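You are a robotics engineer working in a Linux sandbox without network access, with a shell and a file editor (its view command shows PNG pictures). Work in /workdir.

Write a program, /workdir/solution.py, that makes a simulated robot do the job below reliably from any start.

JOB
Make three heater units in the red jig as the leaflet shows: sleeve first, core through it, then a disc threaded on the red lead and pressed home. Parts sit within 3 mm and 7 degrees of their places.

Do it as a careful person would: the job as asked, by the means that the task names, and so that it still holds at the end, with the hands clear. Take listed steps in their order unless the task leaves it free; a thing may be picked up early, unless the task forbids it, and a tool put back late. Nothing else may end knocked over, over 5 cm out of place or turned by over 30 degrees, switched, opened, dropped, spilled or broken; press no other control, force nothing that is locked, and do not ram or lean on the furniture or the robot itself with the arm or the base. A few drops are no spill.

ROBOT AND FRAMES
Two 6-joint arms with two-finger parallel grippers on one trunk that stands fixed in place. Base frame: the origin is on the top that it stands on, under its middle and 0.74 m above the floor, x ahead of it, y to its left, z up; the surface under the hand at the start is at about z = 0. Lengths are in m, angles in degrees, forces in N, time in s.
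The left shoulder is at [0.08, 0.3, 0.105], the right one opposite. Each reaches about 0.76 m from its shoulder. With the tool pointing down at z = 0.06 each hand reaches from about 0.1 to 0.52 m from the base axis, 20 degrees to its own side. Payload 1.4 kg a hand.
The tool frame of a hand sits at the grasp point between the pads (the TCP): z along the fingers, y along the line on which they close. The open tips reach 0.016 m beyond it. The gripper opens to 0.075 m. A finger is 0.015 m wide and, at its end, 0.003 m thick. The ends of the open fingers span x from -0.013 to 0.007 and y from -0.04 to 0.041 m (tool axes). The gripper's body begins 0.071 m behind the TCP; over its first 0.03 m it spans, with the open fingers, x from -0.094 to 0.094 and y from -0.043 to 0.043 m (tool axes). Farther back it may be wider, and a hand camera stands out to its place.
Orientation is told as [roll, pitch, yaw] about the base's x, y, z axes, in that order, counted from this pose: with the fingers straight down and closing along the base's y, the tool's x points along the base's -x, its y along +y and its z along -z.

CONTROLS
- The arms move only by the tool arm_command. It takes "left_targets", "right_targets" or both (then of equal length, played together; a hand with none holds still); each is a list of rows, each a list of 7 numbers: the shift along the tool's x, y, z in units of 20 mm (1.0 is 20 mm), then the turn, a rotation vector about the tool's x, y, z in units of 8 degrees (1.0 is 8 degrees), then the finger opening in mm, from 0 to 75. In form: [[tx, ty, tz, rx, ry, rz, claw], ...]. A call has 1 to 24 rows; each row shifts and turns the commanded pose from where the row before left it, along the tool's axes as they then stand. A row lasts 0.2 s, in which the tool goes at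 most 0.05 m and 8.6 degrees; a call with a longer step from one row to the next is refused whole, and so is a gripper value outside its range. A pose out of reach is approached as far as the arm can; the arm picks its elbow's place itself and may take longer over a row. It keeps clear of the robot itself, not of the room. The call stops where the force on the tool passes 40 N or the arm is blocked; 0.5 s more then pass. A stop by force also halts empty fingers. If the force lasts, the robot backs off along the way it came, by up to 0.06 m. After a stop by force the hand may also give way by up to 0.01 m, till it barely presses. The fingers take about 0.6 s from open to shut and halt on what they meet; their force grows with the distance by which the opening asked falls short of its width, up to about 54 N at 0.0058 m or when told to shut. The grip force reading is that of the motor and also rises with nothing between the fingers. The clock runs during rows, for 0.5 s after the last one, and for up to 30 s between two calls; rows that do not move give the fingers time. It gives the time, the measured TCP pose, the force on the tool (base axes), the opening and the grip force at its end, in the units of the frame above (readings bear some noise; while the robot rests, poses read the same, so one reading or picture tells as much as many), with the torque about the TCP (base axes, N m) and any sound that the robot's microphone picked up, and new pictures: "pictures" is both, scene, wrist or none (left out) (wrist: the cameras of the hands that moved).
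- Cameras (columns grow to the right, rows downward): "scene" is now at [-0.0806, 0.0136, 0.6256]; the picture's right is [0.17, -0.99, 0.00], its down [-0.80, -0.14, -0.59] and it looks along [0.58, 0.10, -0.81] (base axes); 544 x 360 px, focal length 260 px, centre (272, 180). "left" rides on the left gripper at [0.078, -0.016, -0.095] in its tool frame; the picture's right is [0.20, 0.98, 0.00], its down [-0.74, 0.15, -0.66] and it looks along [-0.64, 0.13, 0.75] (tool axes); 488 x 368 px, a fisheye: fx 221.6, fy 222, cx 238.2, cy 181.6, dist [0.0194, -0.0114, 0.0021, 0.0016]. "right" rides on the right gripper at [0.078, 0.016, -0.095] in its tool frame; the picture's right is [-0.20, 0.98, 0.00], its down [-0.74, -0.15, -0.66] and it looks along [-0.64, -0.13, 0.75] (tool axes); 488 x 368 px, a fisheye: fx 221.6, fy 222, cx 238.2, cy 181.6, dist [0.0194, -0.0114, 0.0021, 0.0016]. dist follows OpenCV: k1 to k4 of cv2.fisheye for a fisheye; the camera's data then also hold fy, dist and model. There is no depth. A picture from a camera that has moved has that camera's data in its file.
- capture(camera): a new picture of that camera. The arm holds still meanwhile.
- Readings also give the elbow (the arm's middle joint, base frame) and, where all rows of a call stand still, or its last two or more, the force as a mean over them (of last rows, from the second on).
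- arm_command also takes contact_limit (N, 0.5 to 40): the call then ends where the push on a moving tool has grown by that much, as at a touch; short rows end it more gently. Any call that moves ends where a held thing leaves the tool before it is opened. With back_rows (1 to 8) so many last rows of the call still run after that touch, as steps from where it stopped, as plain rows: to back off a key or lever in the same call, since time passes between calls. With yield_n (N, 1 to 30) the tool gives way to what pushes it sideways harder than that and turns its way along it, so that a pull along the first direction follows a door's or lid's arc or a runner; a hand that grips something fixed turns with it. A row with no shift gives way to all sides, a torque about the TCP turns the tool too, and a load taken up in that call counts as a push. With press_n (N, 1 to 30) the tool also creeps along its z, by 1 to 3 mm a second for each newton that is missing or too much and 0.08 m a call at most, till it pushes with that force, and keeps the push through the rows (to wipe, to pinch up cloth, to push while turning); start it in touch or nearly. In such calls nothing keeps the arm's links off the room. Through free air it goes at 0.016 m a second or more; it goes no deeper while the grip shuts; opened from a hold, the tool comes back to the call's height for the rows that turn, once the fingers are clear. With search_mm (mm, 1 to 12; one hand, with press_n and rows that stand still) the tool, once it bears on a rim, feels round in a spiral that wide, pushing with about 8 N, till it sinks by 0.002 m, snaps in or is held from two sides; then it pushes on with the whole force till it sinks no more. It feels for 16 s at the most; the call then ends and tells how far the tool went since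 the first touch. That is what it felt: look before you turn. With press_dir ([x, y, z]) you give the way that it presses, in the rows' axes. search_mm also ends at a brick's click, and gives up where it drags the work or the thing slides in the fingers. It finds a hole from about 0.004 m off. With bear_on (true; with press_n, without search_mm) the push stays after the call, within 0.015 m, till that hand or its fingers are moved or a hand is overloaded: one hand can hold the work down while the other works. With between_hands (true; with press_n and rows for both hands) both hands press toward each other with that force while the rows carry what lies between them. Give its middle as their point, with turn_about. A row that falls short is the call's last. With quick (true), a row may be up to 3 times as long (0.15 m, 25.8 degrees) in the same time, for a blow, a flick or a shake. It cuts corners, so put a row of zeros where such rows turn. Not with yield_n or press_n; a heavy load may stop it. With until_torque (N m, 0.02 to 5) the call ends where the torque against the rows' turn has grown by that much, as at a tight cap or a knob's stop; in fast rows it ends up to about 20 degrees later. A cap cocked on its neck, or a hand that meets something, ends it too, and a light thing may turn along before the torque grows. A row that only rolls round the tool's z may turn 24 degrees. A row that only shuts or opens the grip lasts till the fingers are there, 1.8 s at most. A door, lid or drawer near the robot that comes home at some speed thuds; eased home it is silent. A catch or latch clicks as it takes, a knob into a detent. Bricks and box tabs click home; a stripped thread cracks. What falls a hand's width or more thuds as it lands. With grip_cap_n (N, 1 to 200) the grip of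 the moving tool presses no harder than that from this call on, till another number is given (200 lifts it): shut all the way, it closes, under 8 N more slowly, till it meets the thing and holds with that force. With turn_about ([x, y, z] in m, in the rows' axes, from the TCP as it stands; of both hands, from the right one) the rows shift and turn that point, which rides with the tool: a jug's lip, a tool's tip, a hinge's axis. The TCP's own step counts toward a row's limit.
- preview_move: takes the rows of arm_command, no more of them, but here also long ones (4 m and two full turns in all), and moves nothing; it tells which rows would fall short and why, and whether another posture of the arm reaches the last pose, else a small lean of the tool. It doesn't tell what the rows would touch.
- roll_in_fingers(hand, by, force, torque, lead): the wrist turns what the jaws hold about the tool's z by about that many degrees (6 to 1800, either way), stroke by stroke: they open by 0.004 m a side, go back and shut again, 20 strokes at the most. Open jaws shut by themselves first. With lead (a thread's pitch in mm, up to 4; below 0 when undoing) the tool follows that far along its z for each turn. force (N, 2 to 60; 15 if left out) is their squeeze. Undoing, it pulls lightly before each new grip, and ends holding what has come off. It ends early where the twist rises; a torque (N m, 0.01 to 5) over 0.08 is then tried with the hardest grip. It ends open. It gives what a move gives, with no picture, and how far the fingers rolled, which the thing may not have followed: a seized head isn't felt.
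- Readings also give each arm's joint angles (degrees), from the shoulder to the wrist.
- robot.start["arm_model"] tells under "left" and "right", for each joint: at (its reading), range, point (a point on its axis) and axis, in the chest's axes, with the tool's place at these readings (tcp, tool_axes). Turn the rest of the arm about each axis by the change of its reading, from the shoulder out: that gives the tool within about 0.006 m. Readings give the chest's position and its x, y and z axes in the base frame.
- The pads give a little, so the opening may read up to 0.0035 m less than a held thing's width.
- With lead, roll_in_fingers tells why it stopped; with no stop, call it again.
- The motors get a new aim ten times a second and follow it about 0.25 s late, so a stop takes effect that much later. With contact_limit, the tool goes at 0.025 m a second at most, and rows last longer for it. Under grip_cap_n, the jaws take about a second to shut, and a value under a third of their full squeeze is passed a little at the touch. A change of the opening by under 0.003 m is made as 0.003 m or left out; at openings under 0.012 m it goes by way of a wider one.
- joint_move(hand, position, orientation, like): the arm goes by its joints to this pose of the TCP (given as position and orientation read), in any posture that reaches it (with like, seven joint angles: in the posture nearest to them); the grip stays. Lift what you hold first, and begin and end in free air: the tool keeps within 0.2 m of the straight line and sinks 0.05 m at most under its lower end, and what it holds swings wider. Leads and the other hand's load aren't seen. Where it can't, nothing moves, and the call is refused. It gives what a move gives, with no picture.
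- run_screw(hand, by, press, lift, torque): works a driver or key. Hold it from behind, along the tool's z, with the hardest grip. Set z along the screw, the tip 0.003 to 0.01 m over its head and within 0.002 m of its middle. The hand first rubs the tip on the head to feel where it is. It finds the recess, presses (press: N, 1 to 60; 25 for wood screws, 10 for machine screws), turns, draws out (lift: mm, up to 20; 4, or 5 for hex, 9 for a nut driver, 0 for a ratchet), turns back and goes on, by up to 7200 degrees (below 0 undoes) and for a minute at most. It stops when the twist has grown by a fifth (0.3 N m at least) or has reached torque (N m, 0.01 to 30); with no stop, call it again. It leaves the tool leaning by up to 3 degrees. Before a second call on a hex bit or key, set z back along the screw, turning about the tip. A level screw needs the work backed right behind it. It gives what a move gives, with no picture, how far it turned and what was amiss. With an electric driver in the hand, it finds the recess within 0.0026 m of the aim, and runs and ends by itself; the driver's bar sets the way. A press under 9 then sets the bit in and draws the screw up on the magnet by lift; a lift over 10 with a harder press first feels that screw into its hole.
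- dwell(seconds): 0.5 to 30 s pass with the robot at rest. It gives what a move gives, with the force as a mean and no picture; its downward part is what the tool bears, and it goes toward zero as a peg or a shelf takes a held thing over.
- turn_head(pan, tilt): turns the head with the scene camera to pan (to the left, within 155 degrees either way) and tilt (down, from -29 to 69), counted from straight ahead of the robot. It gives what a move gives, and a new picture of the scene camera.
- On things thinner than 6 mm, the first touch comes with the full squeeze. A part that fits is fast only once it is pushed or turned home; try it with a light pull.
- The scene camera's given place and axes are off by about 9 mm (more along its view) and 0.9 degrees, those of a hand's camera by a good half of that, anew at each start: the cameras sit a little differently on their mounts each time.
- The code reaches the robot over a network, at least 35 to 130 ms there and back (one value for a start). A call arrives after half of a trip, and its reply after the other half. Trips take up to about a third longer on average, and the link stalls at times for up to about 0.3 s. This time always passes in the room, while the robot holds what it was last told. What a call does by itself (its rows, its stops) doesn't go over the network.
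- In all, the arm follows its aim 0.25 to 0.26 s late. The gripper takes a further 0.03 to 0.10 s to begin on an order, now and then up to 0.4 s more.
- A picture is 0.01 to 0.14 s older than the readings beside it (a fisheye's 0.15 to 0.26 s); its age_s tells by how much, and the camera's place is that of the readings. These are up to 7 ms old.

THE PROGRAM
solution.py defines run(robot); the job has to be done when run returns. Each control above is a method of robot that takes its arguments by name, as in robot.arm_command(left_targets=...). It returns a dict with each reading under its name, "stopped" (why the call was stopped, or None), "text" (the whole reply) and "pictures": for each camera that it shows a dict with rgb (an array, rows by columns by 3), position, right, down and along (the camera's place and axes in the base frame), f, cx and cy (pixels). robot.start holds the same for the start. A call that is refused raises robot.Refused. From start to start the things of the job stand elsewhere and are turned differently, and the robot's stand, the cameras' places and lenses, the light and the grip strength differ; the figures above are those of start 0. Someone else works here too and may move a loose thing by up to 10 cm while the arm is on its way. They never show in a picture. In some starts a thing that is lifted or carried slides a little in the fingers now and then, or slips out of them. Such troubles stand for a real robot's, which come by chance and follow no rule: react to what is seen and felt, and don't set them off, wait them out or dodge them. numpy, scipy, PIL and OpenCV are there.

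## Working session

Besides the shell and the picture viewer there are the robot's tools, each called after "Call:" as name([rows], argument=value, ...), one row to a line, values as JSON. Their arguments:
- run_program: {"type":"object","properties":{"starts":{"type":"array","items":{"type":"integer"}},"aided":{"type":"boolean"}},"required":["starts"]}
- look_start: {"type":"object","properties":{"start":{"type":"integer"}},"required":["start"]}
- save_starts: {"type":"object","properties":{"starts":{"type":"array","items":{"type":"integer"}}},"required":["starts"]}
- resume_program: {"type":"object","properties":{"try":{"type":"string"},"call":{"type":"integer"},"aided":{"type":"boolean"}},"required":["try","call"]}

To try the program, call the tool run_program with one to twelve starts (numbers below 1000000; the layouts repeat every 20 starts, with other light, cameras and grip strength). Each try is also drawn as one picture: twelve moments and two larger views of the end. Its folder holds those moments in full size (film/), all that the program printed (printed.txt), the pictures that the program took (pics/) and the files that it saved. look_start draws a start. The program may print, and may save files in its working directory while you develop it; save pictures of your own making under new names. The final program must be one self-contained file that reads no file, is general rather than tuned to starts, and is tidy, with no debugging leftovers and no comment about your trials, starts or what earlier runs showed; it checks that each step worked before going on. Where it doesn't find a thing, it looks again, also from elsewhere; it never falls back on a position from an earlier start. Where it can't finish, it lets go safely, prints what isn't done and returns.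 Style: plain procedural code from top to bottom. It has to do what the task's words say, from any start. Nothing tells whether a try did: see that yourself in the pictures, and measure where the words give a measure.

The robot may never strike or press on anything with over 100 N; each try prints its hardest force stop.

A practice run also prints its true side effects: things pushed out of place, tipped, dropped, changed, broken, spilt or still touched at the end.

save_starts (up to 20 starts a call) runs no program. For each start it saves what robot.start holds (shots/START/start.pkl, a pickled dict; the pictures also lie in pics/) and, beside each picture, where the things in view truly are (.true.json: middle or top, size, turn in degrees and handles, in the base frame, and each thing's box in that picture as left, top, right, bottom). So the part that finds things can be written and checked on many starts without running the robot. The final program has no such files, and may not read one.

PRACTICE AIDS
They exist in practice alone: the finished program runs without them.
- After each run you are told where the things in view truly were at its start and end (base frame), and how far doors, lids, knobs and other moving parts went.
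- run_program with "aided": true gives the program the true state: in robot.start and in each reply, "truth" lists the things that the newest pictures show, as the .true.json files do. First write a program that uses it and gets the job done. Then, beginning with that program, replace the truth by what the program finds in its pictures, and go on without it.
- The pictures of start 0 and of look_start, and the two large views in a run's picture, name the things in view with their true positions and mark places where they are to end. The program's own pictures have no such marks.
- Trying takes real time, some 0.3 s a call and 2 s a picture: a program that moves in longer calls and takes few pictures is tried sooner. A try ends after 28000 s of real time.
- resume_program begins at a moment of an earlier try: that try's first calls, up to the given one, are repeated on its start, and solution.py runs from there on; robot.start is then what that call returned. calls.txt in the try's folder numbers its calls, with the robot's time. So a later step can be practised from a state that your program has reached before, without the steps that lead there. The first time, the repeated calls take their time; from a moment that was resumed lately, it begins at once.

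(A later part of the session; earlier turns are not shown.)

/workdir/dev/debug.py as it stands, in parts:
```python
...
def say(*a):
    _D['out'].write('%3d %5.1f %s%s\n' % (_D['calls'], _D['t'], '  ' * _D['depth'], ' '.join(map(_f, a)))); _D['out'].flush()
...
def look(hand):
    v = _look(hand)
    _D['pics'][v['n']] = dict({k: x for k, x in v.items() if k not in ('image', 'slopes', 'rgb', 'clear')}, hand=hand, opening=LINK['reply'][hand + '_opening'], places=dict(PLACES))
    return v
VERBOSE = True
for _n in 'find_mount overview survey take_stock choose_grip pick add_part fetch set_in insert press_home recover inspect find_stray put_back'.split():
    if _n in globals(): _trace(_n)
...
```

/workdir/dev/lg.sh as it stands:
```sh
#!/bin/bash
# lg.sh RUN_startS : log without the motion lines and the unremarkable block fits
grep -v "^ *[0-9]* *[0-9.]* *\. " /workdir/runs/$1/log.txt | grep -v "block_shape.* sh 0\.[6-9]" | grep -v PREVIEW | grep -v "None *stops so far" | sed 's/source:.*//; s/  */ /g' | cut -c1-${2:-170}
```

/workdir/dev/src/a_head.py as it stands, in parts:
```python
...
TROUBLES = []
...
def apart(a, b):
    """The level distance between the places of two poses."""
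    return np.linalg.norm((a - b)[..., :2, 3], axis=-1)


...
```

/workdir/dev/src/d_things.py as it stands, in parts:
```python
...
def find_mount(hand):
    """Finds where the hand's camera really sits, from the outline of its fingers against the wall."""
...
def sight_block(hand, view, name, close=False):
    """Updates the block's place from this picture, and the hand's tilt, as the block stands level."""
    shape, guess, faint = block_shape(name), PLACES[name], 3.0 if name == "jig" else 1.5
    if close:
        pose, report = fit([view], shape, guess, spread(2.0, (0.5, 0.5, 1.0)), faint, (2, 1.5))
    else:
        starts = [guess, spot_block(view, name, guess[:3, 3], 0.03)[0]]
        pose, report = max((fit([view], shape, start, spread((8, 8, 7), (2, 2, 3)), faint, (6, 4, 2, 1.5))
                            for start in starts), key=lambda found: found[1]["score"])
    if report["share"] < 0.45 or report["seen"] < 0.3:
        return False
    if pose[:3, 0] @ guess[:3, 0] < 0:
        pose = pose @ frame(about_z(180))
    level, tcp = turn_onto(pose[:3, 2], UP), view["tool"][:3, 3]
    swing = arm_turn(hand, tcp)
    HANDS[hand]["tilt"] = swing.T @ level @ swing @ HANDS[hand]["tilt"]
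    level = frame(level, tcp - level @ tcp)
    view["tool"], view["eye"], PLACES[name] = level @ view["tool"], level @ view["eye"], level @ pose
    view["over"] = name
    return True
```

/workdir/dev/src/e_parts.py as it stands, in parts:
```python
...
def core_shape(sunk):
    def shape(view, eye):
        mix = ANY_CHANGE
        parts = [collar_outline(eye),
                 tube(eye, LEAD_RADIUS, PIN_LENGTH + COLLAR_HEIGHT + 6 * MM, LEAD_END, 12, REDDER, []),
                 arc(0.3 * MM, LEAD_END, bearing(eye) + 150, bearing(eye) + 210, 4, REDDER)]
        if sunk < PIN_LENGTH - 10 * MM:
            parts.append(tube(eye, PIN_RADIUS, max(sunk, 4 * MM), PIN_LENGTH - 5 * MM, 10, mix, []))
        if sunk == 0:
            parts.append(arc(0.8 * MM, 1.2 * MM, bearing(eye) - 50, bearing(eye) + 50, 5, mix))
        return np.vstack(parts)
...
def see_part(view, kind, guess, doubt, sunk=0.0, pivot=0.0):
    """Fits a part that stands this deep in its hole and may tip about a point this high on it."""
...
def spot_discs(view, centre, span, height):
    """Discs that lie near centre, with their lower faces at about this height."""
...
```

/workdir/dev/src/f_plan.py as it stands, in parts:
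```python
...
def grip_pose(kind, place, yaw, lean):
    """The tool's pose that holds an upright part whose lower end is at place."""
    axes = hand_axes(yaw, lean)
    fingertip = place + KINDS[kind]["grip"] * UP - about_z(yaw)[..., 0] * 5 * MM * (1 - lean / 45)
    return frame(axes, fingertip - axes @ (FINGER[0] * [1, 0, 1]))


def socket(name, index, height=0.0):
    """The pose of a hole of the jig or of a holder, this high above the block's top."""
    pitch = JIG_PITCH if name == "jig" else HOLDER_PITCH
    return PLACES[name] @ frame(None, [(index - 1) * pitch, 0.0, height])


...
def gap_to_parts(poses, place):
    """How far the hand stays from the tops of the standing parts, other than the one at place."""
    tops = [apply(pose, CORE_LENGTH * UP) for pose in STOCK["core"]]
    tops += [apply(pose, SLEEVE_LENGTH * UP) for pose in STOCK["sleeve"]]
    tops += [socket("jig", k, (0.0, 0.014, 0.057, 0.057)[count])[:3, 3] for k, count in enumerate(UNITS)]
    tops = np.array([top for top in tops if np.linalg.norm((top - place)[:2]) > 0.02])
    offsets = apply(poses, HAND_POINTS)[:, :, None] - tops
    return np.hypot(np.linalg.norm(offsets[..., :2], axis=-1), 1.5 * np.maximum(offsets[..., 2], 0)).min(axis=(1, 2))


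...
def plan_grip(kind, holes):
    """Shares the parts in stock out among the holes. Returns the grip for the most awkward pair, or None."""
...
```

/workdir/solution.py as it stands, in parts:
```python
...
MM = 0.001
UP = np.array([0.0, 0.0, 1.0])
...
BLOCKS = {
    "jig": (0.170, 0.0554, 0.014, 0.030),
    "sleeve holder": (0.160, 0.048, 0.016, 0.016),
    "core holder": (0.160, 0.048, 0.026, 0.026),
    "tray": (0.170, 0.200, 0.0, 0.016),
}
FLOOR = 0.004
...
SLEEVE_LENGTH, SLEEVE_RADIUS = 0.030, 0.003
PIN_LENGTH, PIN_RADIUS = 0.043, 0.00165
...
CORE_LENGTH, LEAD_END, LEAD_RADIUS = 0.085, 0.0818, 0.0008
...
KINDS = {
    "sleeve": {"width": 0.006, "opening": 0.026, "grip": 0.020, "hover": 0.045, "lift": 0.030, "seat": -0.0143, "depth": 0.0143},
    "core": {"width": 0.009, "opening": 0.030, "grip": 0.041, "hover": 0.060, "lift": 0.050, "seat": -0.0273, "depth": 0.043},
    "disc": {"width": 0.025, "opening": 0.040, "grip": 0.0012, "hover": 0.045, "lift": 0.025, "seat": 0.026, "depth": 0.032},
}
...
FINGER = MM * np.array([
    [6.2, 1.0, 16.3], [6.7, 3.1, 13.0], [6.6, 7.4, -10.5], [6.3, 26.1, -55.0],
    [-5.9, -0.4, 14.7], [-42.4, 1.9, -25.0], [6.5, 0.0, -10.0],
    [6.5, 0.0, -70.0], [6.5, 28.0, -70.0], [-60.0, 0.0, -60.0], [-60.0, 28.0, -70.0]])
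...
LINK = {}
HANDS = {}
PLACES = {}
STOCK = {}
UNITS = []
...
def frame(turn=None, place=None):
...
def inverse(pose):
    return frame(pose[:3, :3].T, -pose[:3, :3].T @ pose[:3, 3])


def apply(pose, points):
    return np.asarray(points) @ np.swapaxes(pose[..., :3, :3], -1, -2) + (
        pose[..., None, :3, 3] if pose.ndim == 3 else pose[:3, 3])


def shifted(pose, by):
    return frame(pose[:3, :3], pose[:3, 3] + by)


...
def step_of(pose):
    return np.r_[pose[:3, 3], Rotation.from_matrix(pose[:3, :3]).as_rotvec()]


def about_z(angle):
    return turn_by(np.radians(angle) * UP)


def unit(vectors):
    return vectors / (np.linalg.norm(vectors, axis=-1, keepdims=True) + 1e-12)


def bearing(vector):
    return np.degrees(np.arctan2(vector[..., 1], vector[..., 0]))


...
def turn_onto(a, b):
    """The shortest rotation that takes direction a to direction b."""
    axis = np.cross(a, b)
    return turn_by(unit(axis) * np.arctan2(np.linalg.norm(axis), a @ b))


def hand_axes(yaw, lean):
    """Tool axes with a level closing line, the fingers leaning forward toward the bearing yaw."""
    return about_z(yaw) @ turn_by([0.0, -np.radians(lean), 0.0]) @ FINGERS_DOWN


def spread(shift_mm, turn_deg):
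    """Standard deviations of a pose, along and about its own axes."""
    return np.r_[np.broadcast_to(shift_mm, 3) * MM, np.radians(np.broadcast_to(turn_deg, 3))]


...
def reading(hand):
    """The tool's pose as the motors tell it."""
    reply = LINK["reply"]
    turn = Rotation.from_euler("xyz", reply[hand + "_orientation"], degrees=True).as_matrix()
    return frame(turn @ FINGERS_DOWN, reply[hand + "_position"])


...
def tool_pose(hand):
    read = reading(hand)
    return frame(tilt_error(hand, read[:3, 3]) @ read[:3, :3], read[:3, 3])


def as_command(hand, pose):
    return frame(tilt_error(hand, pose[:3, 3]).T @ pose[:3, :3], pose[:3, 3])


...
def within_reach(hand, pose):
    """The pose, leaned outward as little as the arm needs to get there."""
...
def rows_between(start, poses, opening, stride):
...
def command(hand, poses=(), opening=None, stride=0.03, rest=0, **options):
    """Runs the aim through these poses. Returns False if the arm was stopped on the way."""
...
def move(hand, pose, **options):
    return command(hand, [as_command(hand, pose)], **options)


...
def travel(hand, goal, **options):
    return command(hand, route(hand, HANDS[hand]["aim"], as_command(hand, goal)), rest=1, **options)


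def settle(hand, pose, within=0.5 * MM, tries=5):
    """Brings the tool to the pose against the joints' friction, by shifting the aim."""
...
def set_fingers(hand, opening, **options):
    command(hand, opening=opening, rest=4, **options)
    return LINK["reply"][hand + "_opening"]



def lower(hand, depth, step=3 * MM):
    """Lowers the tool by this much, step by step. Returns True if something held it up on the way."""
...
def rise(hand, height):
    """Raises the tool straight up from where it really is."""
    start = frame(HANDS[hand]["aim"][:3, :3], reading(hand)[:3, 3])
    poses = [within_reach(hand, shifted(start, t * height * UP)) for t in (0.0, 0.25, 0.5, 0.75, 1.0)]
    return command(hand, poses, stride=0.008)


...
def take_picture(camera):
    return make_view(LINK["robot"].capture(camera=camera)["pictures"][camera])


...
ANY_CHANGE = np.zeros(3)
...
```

```bash
cd /workdir/dev; python3 - <<'P'
import re
s=open('src/e_parts.py').read()
s=s.replace("        mix = ANY_CHANGE\n","").replace("PIN_LENGTH - 5 * MM, 10, mix, [])","PIN_LENGTH - 5 * MM, 10, ANY_CHANGE, [])").replace("bearing(eye) + 50, 5, mix))","bearing(eye) + 50, 5, ANY_CHANGE))")
open('src/e_parts.py','w').write(s)
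s=open('src/d_things.py').read()
s=s.replace('report["share"] < 0.45 or report["seen"] < 0.3','report["share"] < 0.35 or report["seen"] < 0.3')
open('src/d_things.py','w').write(s)
s=open('src/f_plan.py').read()
s=s.replace("""    tops = np.array([top for top in tops if np.linalg.norm((top - place)[:2]) > 0.02])""","""    tops = np.array([top for top in tops if np.linalg.norm((top - place)[:2]) > 0.02])""")
open('src/f_plan.py','w').write(s)
P
cat > src/g_survey.py <<'P'
# ---------------------------------------------------------------- finding things

def use(hand):
    """Sends the other hand to rest on its own side, so that this one has the table to itself."""
    for other, state in HANDS.items():
        if other != hand and state["busy"]:
            near = np.linalg.norm((PLACES["jig"][:3, 3] - state["base"])[:2])
            yaw = np.sign(state["base"][1]) * np.interp(near, (0.15, 0.35), (70, 30))
            travel(other, frame(hand_axes(yaw, 20), state["base"] + about_z(yaw) @ [0.27, 0.0, 0.16]))
        state["busy"] = other == hand


def nearer_hand(place):
    return min(HANDS, key=lambda hand: abs(np.linalg.norm((place - HANDS[hand]["base"])[:2]) - 0.28))


def look_down_on(hand, place, turn=0.0):
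    """A picture from high above the place."""
    use(hand)
    out = (place - HANDS[hand]["base"]) * [1, 1, 0]
    far = np.clip(np.linalg.norm(out) - 0.03, 0.2, 0.46)
    lean = np.interp(np.linalg.norm(out) - far, (-0.08, 0.03, 0.2), (0, 18, 35))
    travel(hand, frame(hand_axes(bearing(out) + turn, lean), HANDS[hand]["base"] + far * unit(out) + 0.14 * UP))
    return look(hand)


def overview():
    """The rough places of the blocks in the scene picture. The holders look alike from there."""
    view, centre = take_picture("scene"), np.array([0.3, 0.12, 0.0])
    places = {name: spot_block(view, name, centre, 0.45)[0] for name in ("jig", "tray")}
    first = spot_block(view, "sleeve holder", centre, 0.45)[0][:3, 3]
    second = spot_block(view, "sleeve holder", centre, 0.45, [first])[0][:3, 3]
    for name, place in zip(("sleeve holder", "core holder"), sorted((first, second), key=lambda p: p[0])):
        places[name] = spot_block(view, name, place, 0.02)[0]
    return places


def survey(hand, name):
    """Looks for a block from above, round where it was last seen. Returns the picture, or None."""
    others = [PLACES[other][:3, 3] for other in BLOCKS if other != name]
    for count, turn in enumerate((0, 35, -35, 0, 35)):
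        if count == 3:
            use(None)
            PLACES[name] = overview()[name]
        view = look_down_on(hand, PLACES[name][:3, 3], turn)
        pose, score = spot_block(view, name, PLACES[name][:3, 3], 0.13, others)
        if score < 0.3:
            continue
        moved = apart(pose, PLACES[name])
        PLACES[name] = pose @ frame(about_z(0 if pose[:3, 0] @ PLACES[name][:3, 0] > 0 else 180))
        if moved < 0.05 and (name == "tray" or sight_block(hand, view, name)):
            return view
    return None


def in_holder(view, kind, index):
    """The pose of the part in this hole of its holder, or None if the hole is empty."""
    name = kind + " holder"
    sunk = BLOCKS[name][3] - FLOOR
    doubt = spread((0.8, 0.8, 0.3), (1.5, 1.5, 12 if kind == "core" else 1))
    pose, report = see_part(view, kind, socket(name, index, -sunk), doubt, sunk + MM)
    return pose if report["share"] > 0.45 else None


def take_stock(kind, hand=None):
    """Finds the parts of this kind that are still to be fitted."""
    name = "tray" if kind == "disc" else kind + " holder"
    view = survey(hand or nearer_hand(PLACES[name][:3, 3]), name)
    if view is None:
        STOCK[kind] = []
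    elif kind == "disc":
        STOCK[kind] = spot_discs(view, PLACES[name][:3, 3], 0.14, FLOOR)
    else:
        STOCK[kind] = [pose for pose in (in_holder(view, kind, k) for k in range(3)) if pose is not None]


def find_things():
    """The first look round. Each hand sees a block, which also tells it which way is up."""
    PLACES.update(overview())
    survey("left", "jig")
    for _ in range(2):
        take_stock("sleeve", "right")
        take_stock("core")
        if STOCK["sleeve"] or STOCK["core"]:
            return
        PLACES["sleeve holder"], PLACES["core holder"] = PLACES["core holder"], PLACES["sleeve holder"]
P
cat > src/h_pick.py <<'P'
# ---------------------------------------------------------------- taking a part

def at_source(kind, grip, part, height=0.0):
    return grip_pose(kind, part[:3, 3] + height * UP, grip["pick"], grip["lean"])


def at_seat(kind, grip):
    return grip_pose(kind, socket("jig", grip["hole"], KINDS[kind]["seat"])[:3, 3], grip["set"], grip["lean"])


def can_reach(hand, pose):
    use(hand)
    poses = [as_command(hand, shifted(pose, height * UP)) for height in (0.04, 0.0)]
    rows = rows_between(HANDS[hand]["aim"], poses, HANDS[hand]["opening"], 10.0)
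    return "every row is in reach" in LINK["robot"].preview_move(**{hand + "_targets": rows})["text"]


def choose_grip(kind, holes):
    """The best way of bringing a part in stock to one of these holes that the arm can really do."""
    for _ in range(8):
        grip = plan_grip(kind, holes)
        if grip is None:
            return None
        stands = at_source(kind, grip, grip["source"]), at_seat(kind, grip)
        refused = [(grip["hand"], pose) for pose in stands if not can_reach(grip["hand"], pose)]
        if not refused:
            return grip
        TROUBLES.extend(refused)
    return None


def reach_into_holder(kind, grip):
    """Brings the open fingers round a part in its holder. Returns the part's pose, or None if it is gone."""
    hand, name = grip["hand"], kind + " holder"
    index = min(range(3), key=lambda k: apart(socket(name, k), grip["source"]))
    view = look(hand)
    part = in_holder(view, kind, index) if sight_block(hand, view, name) else None
    if part is None or apart(part, grip["source"]) > 0.035:
        return None
    inside = inverse(PLACES[name]) @ part
    move(hand, within_reach(hand, at_source(kind, grip, part, KINDS[kind]["hover"])))
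    for height in (0.012, 0.0, 0.0, 0.0):
        if not settle(hand, at_source(kind, grip, part, height), within=0.8 * MM):
            return None
        if not sight_block(hand, look(hand), name, close=True):
            return None
        part = PLACES[name] @ inside
        miss = np.linalg.norm((at_source(kind, grip, part) - tool_pose(hand))[:3, 3])
        if miss < 1.3 * MM:
            break
    return part if miss < 3 * MM else None


def reach_round_disc(kind, grip):
    """Brings the open fingers round a disc. A light touch on what it lies on tells its height."""
    hand, source = grip["hand"], grip["source"]
    discs = [disc for disc in spot_discs(look(hand), source[:3, 3], 0.06, source[2, 3]) if apart(disc, source) < 0.03]
    if not discs:
        return None
    part = min(discs, key=lambda disc: apart(disc, source))
    settle(hand, at_source(kind, grip, part, 0.018), within=MM)
    part, report = see_part(look(hand), kind, part, spread((2, 2, 1), 0.7))
    if report["share"] < 0.5:
        return None
    settle(hand, at_source(kind, grip, part, 0.014), within=MM)
    if not lower(hand, 0.03):
        return None
    view = look(hand)
    part = along_ray(view, part, apply(view["tool"], FINGER[0] * [1, 0, 1])[2])
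    for doubt in (spread((3, 3, 0.05), 0.5), spread((1.5, 1.5, 0.05), 0.5)):
        part, report = see_part(view, kind, frame(None, part[:3, 3]), doubt)
        if report["share"] < 0.5:
            return None
        settle(hand, at_source(kind, grip, part), within=0.6 * MM)
        view = look(hand)
    return part


def along_ray(view, pose, height):
    """The pose, slid along the camera's line of sight to this height."""
    ray = pose[:3, 3] - view["eye"][:3, 3]
    return shifted(pose, ray * (height - pose[2, 3]) / ray[2])


def holding(hand, kind):
    width = KINDS[kind]["width"]
    return max(width - 4.5 * MM, 2.5 * MM) < LINK["reply"][hand + "_opening"] < width + 2 * MM


def between_pads(kind, pose):
    """A part's pose in the tool frame once the pads have centred and straightened it."""
    pinch = KINDS[kind]["grip"] + 4 * MM
    axis = unit(pose[:3, 2] * [1, 0, 1])
    turn = np.c_[np.cross([0, 1, 0], axis), [0, 1, 0], axis]
    return frame(turn, apply(pose, pinch * UP) * [1, 0, 1] - pinch * axis)


def pick(kind, grip):
    """Takes the part and lifts it. Returns its pose in the tool frame, or None."""
    hand, facts = grip["hand"], KINDS[kind]
    if not travel(hand, at_source(kind, grip, grip["source"], facts["hover"]), opening=facts["opening"]):
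        return None
    part = (reach_round_disc if kind == "disc" else reach_into_holder)(kind, grip)
    if part is None:
        return None
    held = between_pads(kind, inverse(tool_pose(hand)) @ part)
    set_fingers(hand, 0.0)
    if holding(hand, kind):
        rise(hand, facts["lift"])
    if not holding(hand, kind):
        set_fingers(hand, facts["opening"])
        return None
    STOCK[kind] = [pose for pose in STOCK[kind] if pose is not grip["source"]]
    grip["source"] = part
    return held
P
cat > src/i_set.py <<'P'
# ---------------------------------------------------------------- fitting a part

# Where each try aims, ahead of and beside the place that the camera gives.
TRIES = MM * np.array([[0, 0, 0], [0, 0, 0], [1.5, 0, 0], [-1.5, 0, 0], [0, 1.5, 0], [0, -1.5, 0],
                       [3, 0, 0], [-3, 0, 0]])


def see_seated(view, kind, hole, slack):
    """Fits a part at its seat in the jig, with this much doubt in mm about its height."""
    seat = KINDS[kind]["seat"]
    sunk = {"sleeve": MM - seat, "core": PIN_LENGTH, "disc": 0.0}[kind]
    doubt = spread((0.5, 0.5, slack), (1.2, 1.2, 20 if kind == "core" else 1))
    return see_part(view, kind, socket("jig", hole, seat), doubt, sunk, pivot=max(0.0, -seat))


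def find_mouth(view, kind, hole):
    """Where the part's lower end has to go in, in the jig's frame."""
    mouth = socket("jig", hole, KINDS[kind]["seat"] + KINDS[kind]["depth"])[:3, 3]
    if kind != "sleeve":
        below, length = ("sleeve", SLEEVE_LENGTH) if kind == "core" else ("core", CORE_LENGTH)
        pose, report = see_seated(view, below, hole, 0.2)
        if report["share"] > 0.5:
            mouth = apply(pose, length * UP)
    return apply(inverse(PLACES["jig"]), mouth)


def over(grip, held, place, by=0.0):
    """The tool's pose that holds the part upright with its lower end at this place of the jig, plus by."""
    axes = hand_axes(grip["set"], grip["lean"])
    turn = turn_onto(axes @ held[:3, 2], UP) @ axes
    return frame(turn, apply(PLACES["jig"], place) + by - turn @ held[:3, 3])


def look_at_jig(hand):
    view = look(hand)
    sight_block(hand, view, "jig", close=True)
    return view


def see_held(view, kind, held):
    """The part's pose in the tool frame as this picture shows it, and whether that is as expected."""
    pinch = KINDS[kind]["grip"] + 4 * MM
    (still, near), (slid, far) = (
        see_part(view, kind, view["tool"] @ held, doubt, pivot=pinch)
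        for doubt in (spread((0.3, 0.4, 0.4), (0.7, 0.7, 1)), spread((0.5, 0.5, 3.5), (1, 8, 1))))
    moved = far["score"] > near["score"] + 6
    pose, report = (slid, far) if moved else (still, near)
    if report["share"] < 0.35:
        return held, False
    return inverse(view["tool"]) @ pose, not moved


def check_hold(kind, grip, held, mouth, feel):
    """Looks how the part lies in the fingers. In doubt, it is also touched down to tell how far away it is."""
    hand, aside = grip["hand"], inverse(PLACES["jig"])[:3, :3] @ about_z(grip["set"])[:, 1]
    aside *= -1 if aside @ mouth > 0 else 1
    spot = mouth + 7.5 * MM * aside if kind == "disc" else (mouth + 0.011 * aside) * [1, 1, 0]
    move(hand, over(grip, held, np.r_[spot[:2], mouth[2] + 0.010]), stride=0.012)
    move(hand, over(grip, held, spot, 0.008 * UP), stride=0.012, rest=1)
    held, sure = see_held(look_at_jig(hand), kind, held)
    if feel or not sure:
        settle(hand, over(grip, held, spot, 0.006 * UP), within=MM)
        if lower(hand, 0.02):
            view = look_at_jig(hand)
            part = view["tool"] @ see_held(view, kind, held)[0]
            held = inverse(view["tool"]) @ along_ray(view, part, apply(PLACES["jig"], spot)[2] - 0.8 * MM)
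    move(hand, over(grip, held, np.r_[spot[:2], mouth[2] + 0.010]), stride=0.012)
    return held


def insert(kind, grip, held, mouth, offset):
    """One try at the mouth. Returns the height over the jig's top that the part's lower end gets down to."""
    hand = grip["hand"]
    move(hand, over(grip, held, mouth, offset + 0.010 * UP), stride=0.012)
    settle(hand, over(grip, held, mouth, offset + 0.005 * UP))
    look_at_jig(hand)
    settle(hand, over(grip, held, mouth, offset + 0.003 * UP))
    if not lower(hand, 0.012):
        lower(hand, KINDS[kind]["depth"], 4 * MM, 3.5 * MM)
    view = look_at_jig(hand)
    return apply(inverse(PLACES["jig"]) @ view["tool"], held[:3, 3])[2]


def set_in(kind, grip, held):
    """Puts the held part into its place. Returns True once it has gone all the way down."""
    hand, hole, facts = grip["hand"], grip["hole"], KINDS[kind]
    mouth = apply(inverse(PLACES["jig"]), socket("jig", hole, facts["seat"] + facts["depth"])[:3, 3])
    travel(hand, over(grip, held, mouth, 0.028 * UP))
    view = look(hand)
    if not holding(hand, kind) or not sight_block(hand, view, "jig"):
        return False
    mouth = find_mouth(view, kind, hole)
    for count, offset in enumerate(TRIES):
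        held = check_hold(kind, grip, held, mouth, feel=count == 1)
        if not holding(hand, kind):
            return False
        if count and kind != "sleeve":
            move(hand, over(grip, held, mouth, 0.028 * UP), stride=0.012, rest=1)
            mouth = find_mouth(look_at_jig(hand), kind, hole)
        height = insert(kind, grip, held, mouth, about_z(grip["set"]) @ offset)
        if height < facts["seat"] + 0.008:
            return holding(hand, kind)
        rise(hand, mouth[2] - height + 0.010)
    return False


def press_home(hand):
    """Pushes the held disc down its lead until it snaps home."""
    for _ in range(12):
        if "snap" in LINK["heard"] or not command(hand, [shifted(HANDS[hand]["aim"], -2 * MM * UP)]):
            break
    return "snap" in LINK["heard"]


def let_go(hand, kind):
    move(hand, tool_pose(hand))
    set_fingers(hand, KINDS[kind]["opening"])
    rise(hand, 0.06)


def put_back(kind, grip):
    """Sets a part that won't go in down where it came from."""
    hand = grip["hand"]
    travel(hand, at_source(kind, grip, grip["source"], KINDS[kind]["hover"]))
    settle(hand, at_source(kind, grip, grip["source"], KINDS[kind]["lift"]))
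    lower(hand, KINDS[kind]["lift"] + 0.01)


def is_seated(hand, kind, hole):
    """Looks whether the part sits at its place, from where the hand is and then from two other sides."""
    for turn in (None, 30, -30):
        view = look(hand) if turn is None else look_down_on(hand, socket("jig", hole)[:3, 3], turn)
        if sight_block(hand, view, "jig"):
            pose, report = see_seated(view, kind, hole, 1.5)
            if report["share"] > 0.55 and abs(pose - socket("jig", hole, KINDS[kind]["seat"]))[2, 3] < 2.5 * MM:
                return True
    return False
P
cat > src/k_run.py <<'P'
# ---------------------------------------------------------------- the job

def add_part(kind, holes):
    """Fetches one part and fits it at one of these holes. Returns False if there is none to be had."""
    if not STOCK[kind]:
        take_stock(kind)
    grip = choose_grip(kind, holes)
    if grip is None:
        return False
    hand = grip["hand"]
    held = pick(kind, grip)
    if held is None:
        TROUBLES.append((hand, at_source(kind, grip, grip["source"])))
        STOCK[kind] = []
        return True
    LINK["heard"] = ""
    if set_in(kind, grip, held):
        if kind == "disc":
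            press_home(hand)
    elif holding(hand, kind):
        TROUBLES.append((hand, at_seat(kind, grip)))
        put_back(kind, grip)
    let_go(hand, kind)
    if is_seated(hand, kind, grip["hole"]):
        UNITS[grip["hole"]] += 1
    else:
        STOCK[kind] = []
    return True


def run(robot):
    LINK.update(robot=robot, reply=robot.start, heard="")
    UNITS[:], TROUBLES[:] = [0, 0, 0], []
    STOCK.update(sleeve=[], core=[], disc=[])
    for hand, side in (("left", 1), ("right", -1)):
        HANDS[hand] = {"base": np.array([0.06, 0.3 * side, 0.0]), "aim": reading(hand), "busy": True,
                       "opening": 0.075, "tilt": np.eye(3),
                       "mount": inverse(reading(hand)) @ take_picture(hand)["eye"]}
    for hand in HANDS:
        find_mount(hand)
    find_things()
    for count, kind in enumerate(KINDS):
        for _ in range(8):
            holes = [hole for hole in range(3) if UNITS[hole] == count]
            if not holes or not add_part(kind, holes):
                break
    use(None)
    print("units", UNITS)
P
python3 - <<'P'
s=open('/workdir/dev/debug.py').read()
s=s.replace("for _n in 'find_mount overview survey take_stock choose_grip pick add_part fetch set_in insert press_home recover inspect find_stray put_back'.split():",
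"""_held = see_held
def see_held(view, kind, held):
    r = _held(view, kind, held); d = inverse(held) @ r[0]
    say('HELD', kind, 'sure', r[1], 'd', d[:3, 3] * 1e3, np.degrees(step_of(d)[3:]))
    return r
_chk = check_hold
def check_hold(kind, grip, held, mouth, feel):
    r = _chk(kind, grip, held, mouth, feel or (ALWAYS_FEEL and kind != 'disc')); d = inverse(held) @ r
    say('HOLD', kind, 'feel', feel, 'd', d[:3, 3] * 1e3, np.degrees(step_of(d)[3:]), 'mouth', mouth * 1e3)
    return r
_ins = insert
def insert(kind, grip, held, mouth, offset):
    r = _ins(kind, grip, held, mouth, offset)
    say('INSERT', kind, 'offset', offset * 1e3, 'above seat %.1f' % ((r - KINDS[kind]['seat']) * 1e3), 'lean', grip['lean'])
    return r
_spot = spot_block
def spot_block(view, name, *a, **k):
    r = _spot(view, name, *a, **k)
    if 'dist' not in view or a[1] > 0.1: say('spot', name, r)
    return r
ALWAYS_FEEL = False
for _n in 'find_mount survey take_stock choose_grip pick set_in press_home is_seated recover inspect find_stray put_back'.split():""")
open('/workdir/dev/debug.py','w').write(s)
P
echo "ALWAYS_FEEL = True" > feel.py
./build.sh debug.py feel.py; python3 -m pyflakes /workdir/solution.py 2>/dev/null | head; nproc; free -g | head -2
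```

```text
1298 lines
2
               total        used        free      shared  buff/cache   available
Mem:               3           0           3           0           0           3
```

Call:
run_program(starts=[1,5,15,2,3,4], aided=true)

```text
start 1: the program ran to its end; ended at 977 s after 1004 calls; force stops 0; side effects: none; picture: runs/015_start1/film.png
truly, at the start (base frame, m): large core middle [0.49, -0.063, 0.047], turned -87.0 degrees; large core middle [0.497, -0.114, 0.047], turned -78.0 degrees; large core middle [0.508, -0.165, 0.047], turned -69.0 degrees; large disc middle [0.28, 0.314, 0.008], turned -72.0 degrees; large disc middle [0.335, 0.271, 0.008], turned -72.0 degrees; large disc middle [0.371, 0.333, 0.008], turned -72.0 degrees; shallow disc tray middle [0.331, 0.301, 0.008], turned -70.0 degrees; core holder middle [0.498, -0.115, 0.013], turned -80.0 degrees; sleeve holder middle [0.2, -0.155, 0.008], turned -87.0 degrees; leaflet middle [0.662, 0.119, 0.133], turned -87.0 degrees; small carton middle [0.707, -0.32, 0.04], turned -93.0 degrees; small carton middle [0.697, 0.5, 0.05], turned -86.0 degrees
truly, at the end (base frame, m): large sleeve middle [0.327, 0.08, 0.031], turned -90.0 degrees; large core middle [0.328, 0.081, 0.046], turned -90.0 degrees; large sleeve middle [0.327, 0.135, 0.031], turned -81.0 degrees; large core middle [0.328, 0.136, 0.047], turned -80.0 degrees; large sleeve middle [0.327, 0.025, 0.031], turned -91.0 degrees; large core middle [0.326, 0.026, 0.046], turned -1.0 degrees; large disc middle [0.328, 0.136, 0.061], turned -84.0 degrees; large disc middle [0.328, 0.082, 0.061], turned -64.0 degrees; large disc middle [0.325, 0.027, 0.061], turned -82.0 degrees;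 shallow disc tray middle [0.332, 0.301, 0.008], turned -70.0 degrees; sleeve holder middle [0.2, -0.155, 0.008], turned -87.0 degrees; core holder middle [0.497, -0.115, 0.013], turned -81.0 degrees; small carton middle [0.697, 0.5, 0.05], turned -86.0 degrees; yellow tray middle [0.277, -0.835, 0.013], turned -90.0 degrees; small carton middle [0.707, -0.32, 0.04], turned -93.0 degrees
units [3, 3, 3]
calls 984 time 976.7 cpu 81

start 5: the program ran to its end; ended at 98 s after 50 calls; force stops 0; side effects: none; picture: runs/015_start5/film.png
truly, at the start (base frame, m): large core middle [0.365, 0.132, 0.047], turned -107.0 degrees; large core middle [0.354, 0.081, 0.047], turned -98.0 degrees; large core middle [0.347, 0.029, 0.047], turned -89.0 degrees; leaflet middle [0.52, 0.219, 0.133], turned -89.0 degrees; small carton middle [0.557, -0.17, 0.04], turned -93.0 degrees; core holder middle [0.355, 0.08, 0.013], turned -100.0 degrees; shallow disc tray middle [0.102, 0.504, 0.008], turned -91.0 degrees; small carton middle [0.547, 0.65, 0.05], turned -86.0 degrees; sleeve holder middle [0.103, 0.012, 0.008], turned -102.0 degrees
truly, at the end (base frame, m): large core middle [0.365, 0.132, 0.047], turned -107.0 degrees; large core middle [0.354, 0.081, 0.047], turned -98.0 degrees; large sleeve middle [0.093, -0.039, 0.019], turned -102.0 degrees; large core middle [0.347, 0.029, 0.047], turned -89.0 degrees; shallow disc tray middle [0.102, 0.504, 0.008], turned -91.0 degrees; yellow tray middle [0.127, -0.685, 0.013], turned -90.0 degrees; small carton middle [0.557, -0.17, 0.04], turned -93.0 degrees; small carton middle [0.547, 0.65, 0.05], turned -86.0 degrees; packet middle [0.177, -0.835, 0.015], turned -76.0 degrees
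units [0, 0, 0]
calls 34 time 98.2 cpu 13

start 15: the program ran to its end; ended at 929 s after 862 calls; force stops 4, the hardest at 48 N; side effects: none; picture: runs/015_start15/film.png
truly, at the start (base frame, m): large core middle [0.255, 0.12, 0.047], turned -101.0 degrees; large core middle [0.247, 0.017, 0.047], turned -83.0 degrees; leaflet middle [0.482, 0.179, 0.133], turned -99.0 degrees; small carton middle [0.557, -0.17, 0.04], turned -93.0 degrees; core holder middle [0.25, 0.068, 0.013], turned -94.0 degrees; shallow disc tray middle [0.171, 0.529, 0.008], turned -64.0 degrees; small carton middle [0.547, 0.65, 0.05], turned -86.0 degrees; sleeve holder middle [0.107, -0.012, 0.008], turned -104.0 degrees
truly, at the end (base frame, m): large sleeve middle [0.177, 0.23, 0.031], turned -128.0 degrees; large core middle [0.196, 0.173, 0.036], turned -54.0 degrees; large sleeve middle [0.177, 0.285, 0.031], turned -9.0 degrees; large core middle [0.176, 0.23, 0.046], turned -81.0 degrees; large sleeve middle [0.177, 0.175, 0.031], turned 143.0 degrees; large core middle [0.207, 0.296, 0.035], turned 4.0 degrees; large disc middle [0.175, 0.231, 0.061], turned -124.0 degrees; large disc middle [0.208, 0.565, 0.008], turned -66.0 degrees; shallow disc tray middle [0.171, 0.529, 0.008], turned -64.0 degrees; yellow tray middle [0.127, -0.685, 0.013], turned -90.0 degrees; small carton middle [0.557, -0.17, 0.04], turned -93.0 degrees; small carton middle [0.547, 0.65, 0.05], turned -86.0 degrees; packet middle [0.177, -0.835, 0.015], turned -76.0 degrees
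units [1, 3, 1]
calls 844 time 928.7 cpu 69

start 2: the program ran to its end; ended at 802 s after 782 calls; force stops 0; side effects: none; picture: runs/015_start2/film.png
truly, at the start (base frame, m): large sleeve middle [0.368, -0.18, 0.019], turned -121.0 degrees; large core middle [0.48, -0.168, 0.047], turned -99.0 degrees; large sleeve middle [0.341, -0.225, 0.019], turned -121.0 degrees; large sleeve middle [0.315, -0.269, 0.019], turned -121.0 degrees; large core middle [0.477, -0.272, 0.047], turned -81.0 degrees; large disc middle [0.243, 0.231, 0.008], turned -86.0 degrees; large disc middle [0.287, 0.176, 0.008], turned -86.0 degrees; large disc middle [0.336, 0.228, 0.008], turned -86.0 degrees; sleeve holder middle [0.341, -0.225, 0.008], turned -121.0 degrees; core holder middle [0.478, -0.22, 0.013], turned -92.0 degrees; shallow disc tray middle [0.29, 0.207, 0.008], turned -84.0 degrees; small carton middle [0.697, 0.4, 0.05], turned -86.0 degrees; small carton middle [0.707, -0.42, 0.04], turned -93.0 degrees; leaflet middle [0.669, -0.062, 0.133], turned -87.0 degrees
truly, at the end (base frame, m): large sleeve middle [0.327, -0.02, 0.031], turned -95.0 degrees; large core middle [0.328, -0.075, 0.047], turned -80.0 degrees; large sleeve middle [0.327, 0.035, 0.031], turned -90.0 degrees; large core middle [0.326, -0.019, 0.046], turned -90.0 degrees; large sleeve middle [0.327, -0.075, 0.031], turned -100.0 degrees; large core middle [0.326, 0.034, 0.046], turned -90.0 degrees; large disc middle [0.326, -0.018, 0.061], turned -86.0 degrees; large disc middle [0.328, -0.075, 0.061], turned -134.0 degrees; large disc middle [0.325, 0.034, 0.061], turned -85.0 degrees; sleeve holder middle [0.341, -0.225, 0.008], turned -121.0 degrees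; shallow disc tray middle [0.291, 0.207, 0.008], turned -84.0 degrees; core holder middle [0.478, -0.221, 0.013], turned -92.0 degrees; small carton middle [0.697, 0.4, 0.05], turned -86.0 degrees; small carton middle [0.707, -0.42, 0.04], turned -93.0 degrees
units [3, 3, 3]
calls 764 time 802.2 cpu 65

start 3: the program ran to its end; ended at 1307 s after 1314 calls; force stops 8, the hardest at 52 N; side effects: none; picture: runs/015_start3/film.png
truly, at the start (base frame, m): large core middle [0.375, 0.111, 0.047], turned -122.0 degrees; large core middle [0.351, 0.065, 0.047], turned -113.0 degrees; large core middle [0.331, 0.017, 0.047], turned -104.0 degrees; large disc middle [0.236, 0.41, 0.008], turned -117.0 degrees; large disc middle [0.244, 0.34, 0.008], turned -117.0 degrees; large disc middle [0.314, 0.359, 0.008], turned -117.0 degrees; shallow disc tray middle [0.263, 0.365, 0.008], turned -115.0 degrees; leaflet middle [0.531, 0.153, 0.133], turned -89.0 degrees; small carton middle [0.557, -0.22, 0.04], turned -93.0 degrees; core holder middle [0.352, 0.064, 0.013], turned -115.0 degrees; small carton middle [0.547, 0.6, 0.05], turned -86.0 degrees; sleeve holder middle [0.098, -0.108, 0.008], turned -86.0 degrees
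truly, at the end (base frame, m): large sleeve middle [0.177, 0.235, 0.031], turned 78.0 degrees; large core middle [0.219, 0.093, 0.005], turned 153.0 degrees; large core middle [0.174, 0.115, 0.036], turned 8.0 degrees; large disc middle [0.242, 0.338, 0.016], turned -52.0 degrees; shallow disc tray middle [0.263, 0.365, 0.008], turned -115.0 degrees; small carton middle [0.557, -0.22, 0.04], turned -93.0 degrees; yellow tray middle [0.127, -0.735, 0.013], turned -90.0 degrees; sleeve holder middle [0.098, -0.108, 0.008], turned -86.0 degrees; small carton middle [0.547, 0.6, 0.05], turned -86.0 degrees
units [1, 2, 1]
calls 1294 time 1306.9 cpu 99

start 4: the program ran to its end; ended at 932 s after 940 calls; force stops 0; side effects: none; picture: runs/015_start4/film.png
truly, at the start (base frame, m): large core middle [0.494, -0.065, 0.047], turned -105.0 degrees; large core middle [0.484, -0.116, 0.047], turned -96.0 degrees; large core middle [0.478, -0.167, 0.047], turned -87.0 degrees; large disc middle [0.225, 0.36, 0.008], turned -56.0 degrees; large disc middle [0.29, 0.334, 0.008], turned -56.0 degrees; large disc middle [0.307, 0.403, 0.008], turned -56.0 degrees; shallow disc tray middle [0.278, 0.362, 0.008], turned -54.0 degrees; core holder middle [0.485, -0.117, 0.013], turned -98.0 degrees; leaflet middle [0.656, 0.143, 0.133], turned -86.0 degrees; small carton middle [0.707, -0.32, 0.04], turned -93.0 degrees; sleeve holder middle [0.179, -0.059, 0.008], turned -54.0 degrees; small carton middle [0.697, 0.5, 0.05], turned -86.0 degrees
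truly, at the end (base frame, m): large sleeve middle [0.327, 0.025, 0.031], turned -90.0 degrees; large core middle [0.328, 0.026, 0.047], turned -90.0 degrees; large sleeve middle [0.327, 0.135, 0.031], turned -80.0 degrees; large core middle [0.328, 0.134, 0.047], turned -80.0 degrees; large sleeve middle [0.327, 0.08, 0.031], turned -74.0 degrees; large core middle [0.536, -0.175, 0.014], turned -125.0 degrees; large disc middle [0.328, 0.133, 0.061], turned -77.0 degrees; large disc middle [0.329, 0.026, 0.061], turned -95.0 degrees; shallow disc tray middle [0.278, 0.362, 0.008], turned -54.0 degrees; core holder middle [0.485, -0.117, 0.013], turned -98.0 degrees; sleeve holder middle [0.18, -0.06, 0.008], turned -54.0 degrees; small carton middle [0.697, 0.5, 0.05], turned -86.0 degrees; yellow tray middle [0.277, -0.835, 0.013], turned -90.0 degrees; small carton middle [0.707, -0.32, 0.04], turned -93.0 degrees
units [3, 1, 3]
calls 924 time 931.8 cpu 75
```

```bash
cd /workdir/dev; ./lg.sh 015_start5 200 | tail -30
```

```text
 7 8.8 fit pic5 fingers_outline step [-7. 2.91 1.73] [-0.15 -0.03 -0.07] sh 0.95 seen 1.00 sw 0.07 sc 133
 7 8.8 < find_mount True
 7 8.8 > find_mount right
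 12 18.0 fit pic10 fingers_outline step [ 2.44 -0.18 -6.17] [0.03 0.07 0.49] sh 0.95 seen 1.00 sw -0.01 sc 131
 12 18.0 < find_mount True
 13 18.0 spot jig [<158.0 230.0 32.0|y-93.0 z0.0,0.0> 0.6301]
 13 18.0 spot tray [<54.0 494.0 16.0|y-3.0 z0.0,0.0> 0.2603]
 13 18.0 spot sleeve holder [<334.0 90.0 16.0|y-99.0 z0.0,0.0> 0.7427]
 13 18.0 spot sleeve holder [<90.0 18.0 16.0|y-99.0 z0.0,0.0> 0.7416]
 13 18.0 spot sleeve holder [<90.0 18.0 16.0|y-99.0 z0.0,0.0> 0.7416]
 13 18.0 spot core holder [<330.0 90.0 26.0|y-96.0 z0.0,0.0> 0.7377]
 13 18.0 > survey left jig
 17 34.6 spot jig [<180.0 256.0 32.0|y-93.0 z0.0,0.0> 0.7032]
 17 34.6 < survey pic17
 17 34.6 > take_stock sleeve right
 17 34.6 > survey right sleeve holder
 22 50.3 spot sleeve holder [<100.0 36.0 16.0|y-99.0 z0.0,0.0> 0.6807]
 22 50.3 < survey pic22
 22 50.3 fit pic22 sleeve step [-0.74 -0.22 0.12] [-0.42 -0.8 0. ] sh 0.78 seen 1.00 sw 0.40 sc 24
 22 50.3 fit pic22 sleeve step [-0.78 -0.15 0.09] [-0.22 -0.47 0. ] sh 0.70 seen 1.00 sw 0.57 sc 21
 22 50.3 fit pic22 sleeve step [-0.34 -0.08 0.04] [-0.23 0.25 0. ] sh 0.72 seen 1.00 sw 0.62 sc 22
 22 50.3 > take_stock core
 22 50.3 > survey left core holder
 27 65.5 spot core holder [<344.0 100.0 26.0|y-99.0 z0.0,0.0> 0.7418]
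 27 65.5 < survey pic27
 27 65.5 fit pic27 core step [-0.03 -0.12 0.02] [-2.72 -0.23 -4.87] sh 0.83 seen 1.00 sw 0.42 sc 71
 27 65.5 fit pic27 core step [ 0.29 0.02 -0.02] [ 0.31 -0.65 -0.54] sh 0.76 seen 1.00 sw 0.47 sc 66
 27 65.5 fit pic27 core step [0.13 0.2 0. ] [-1.7 -0.71 3.42] sh 0.80 seen 1.00 sw 0.47 sc 74
 27 65.5 > choose_grip sleeve [0 1 2]
 34 98.2 END {jig:<180.9 250.3 33.1|y-91.0 z0.0,-0.0> tray:<54.0 494.0 16.0|y-3.0 z0.0,0.0> sleeve holder:<94.7 25.1 16.0|y-98.8 z-0.0,-0.0> core holder:<358.8 97.5 17.6|y-99.9 z-0.0,-0.0>} [[-2.22 -3
```

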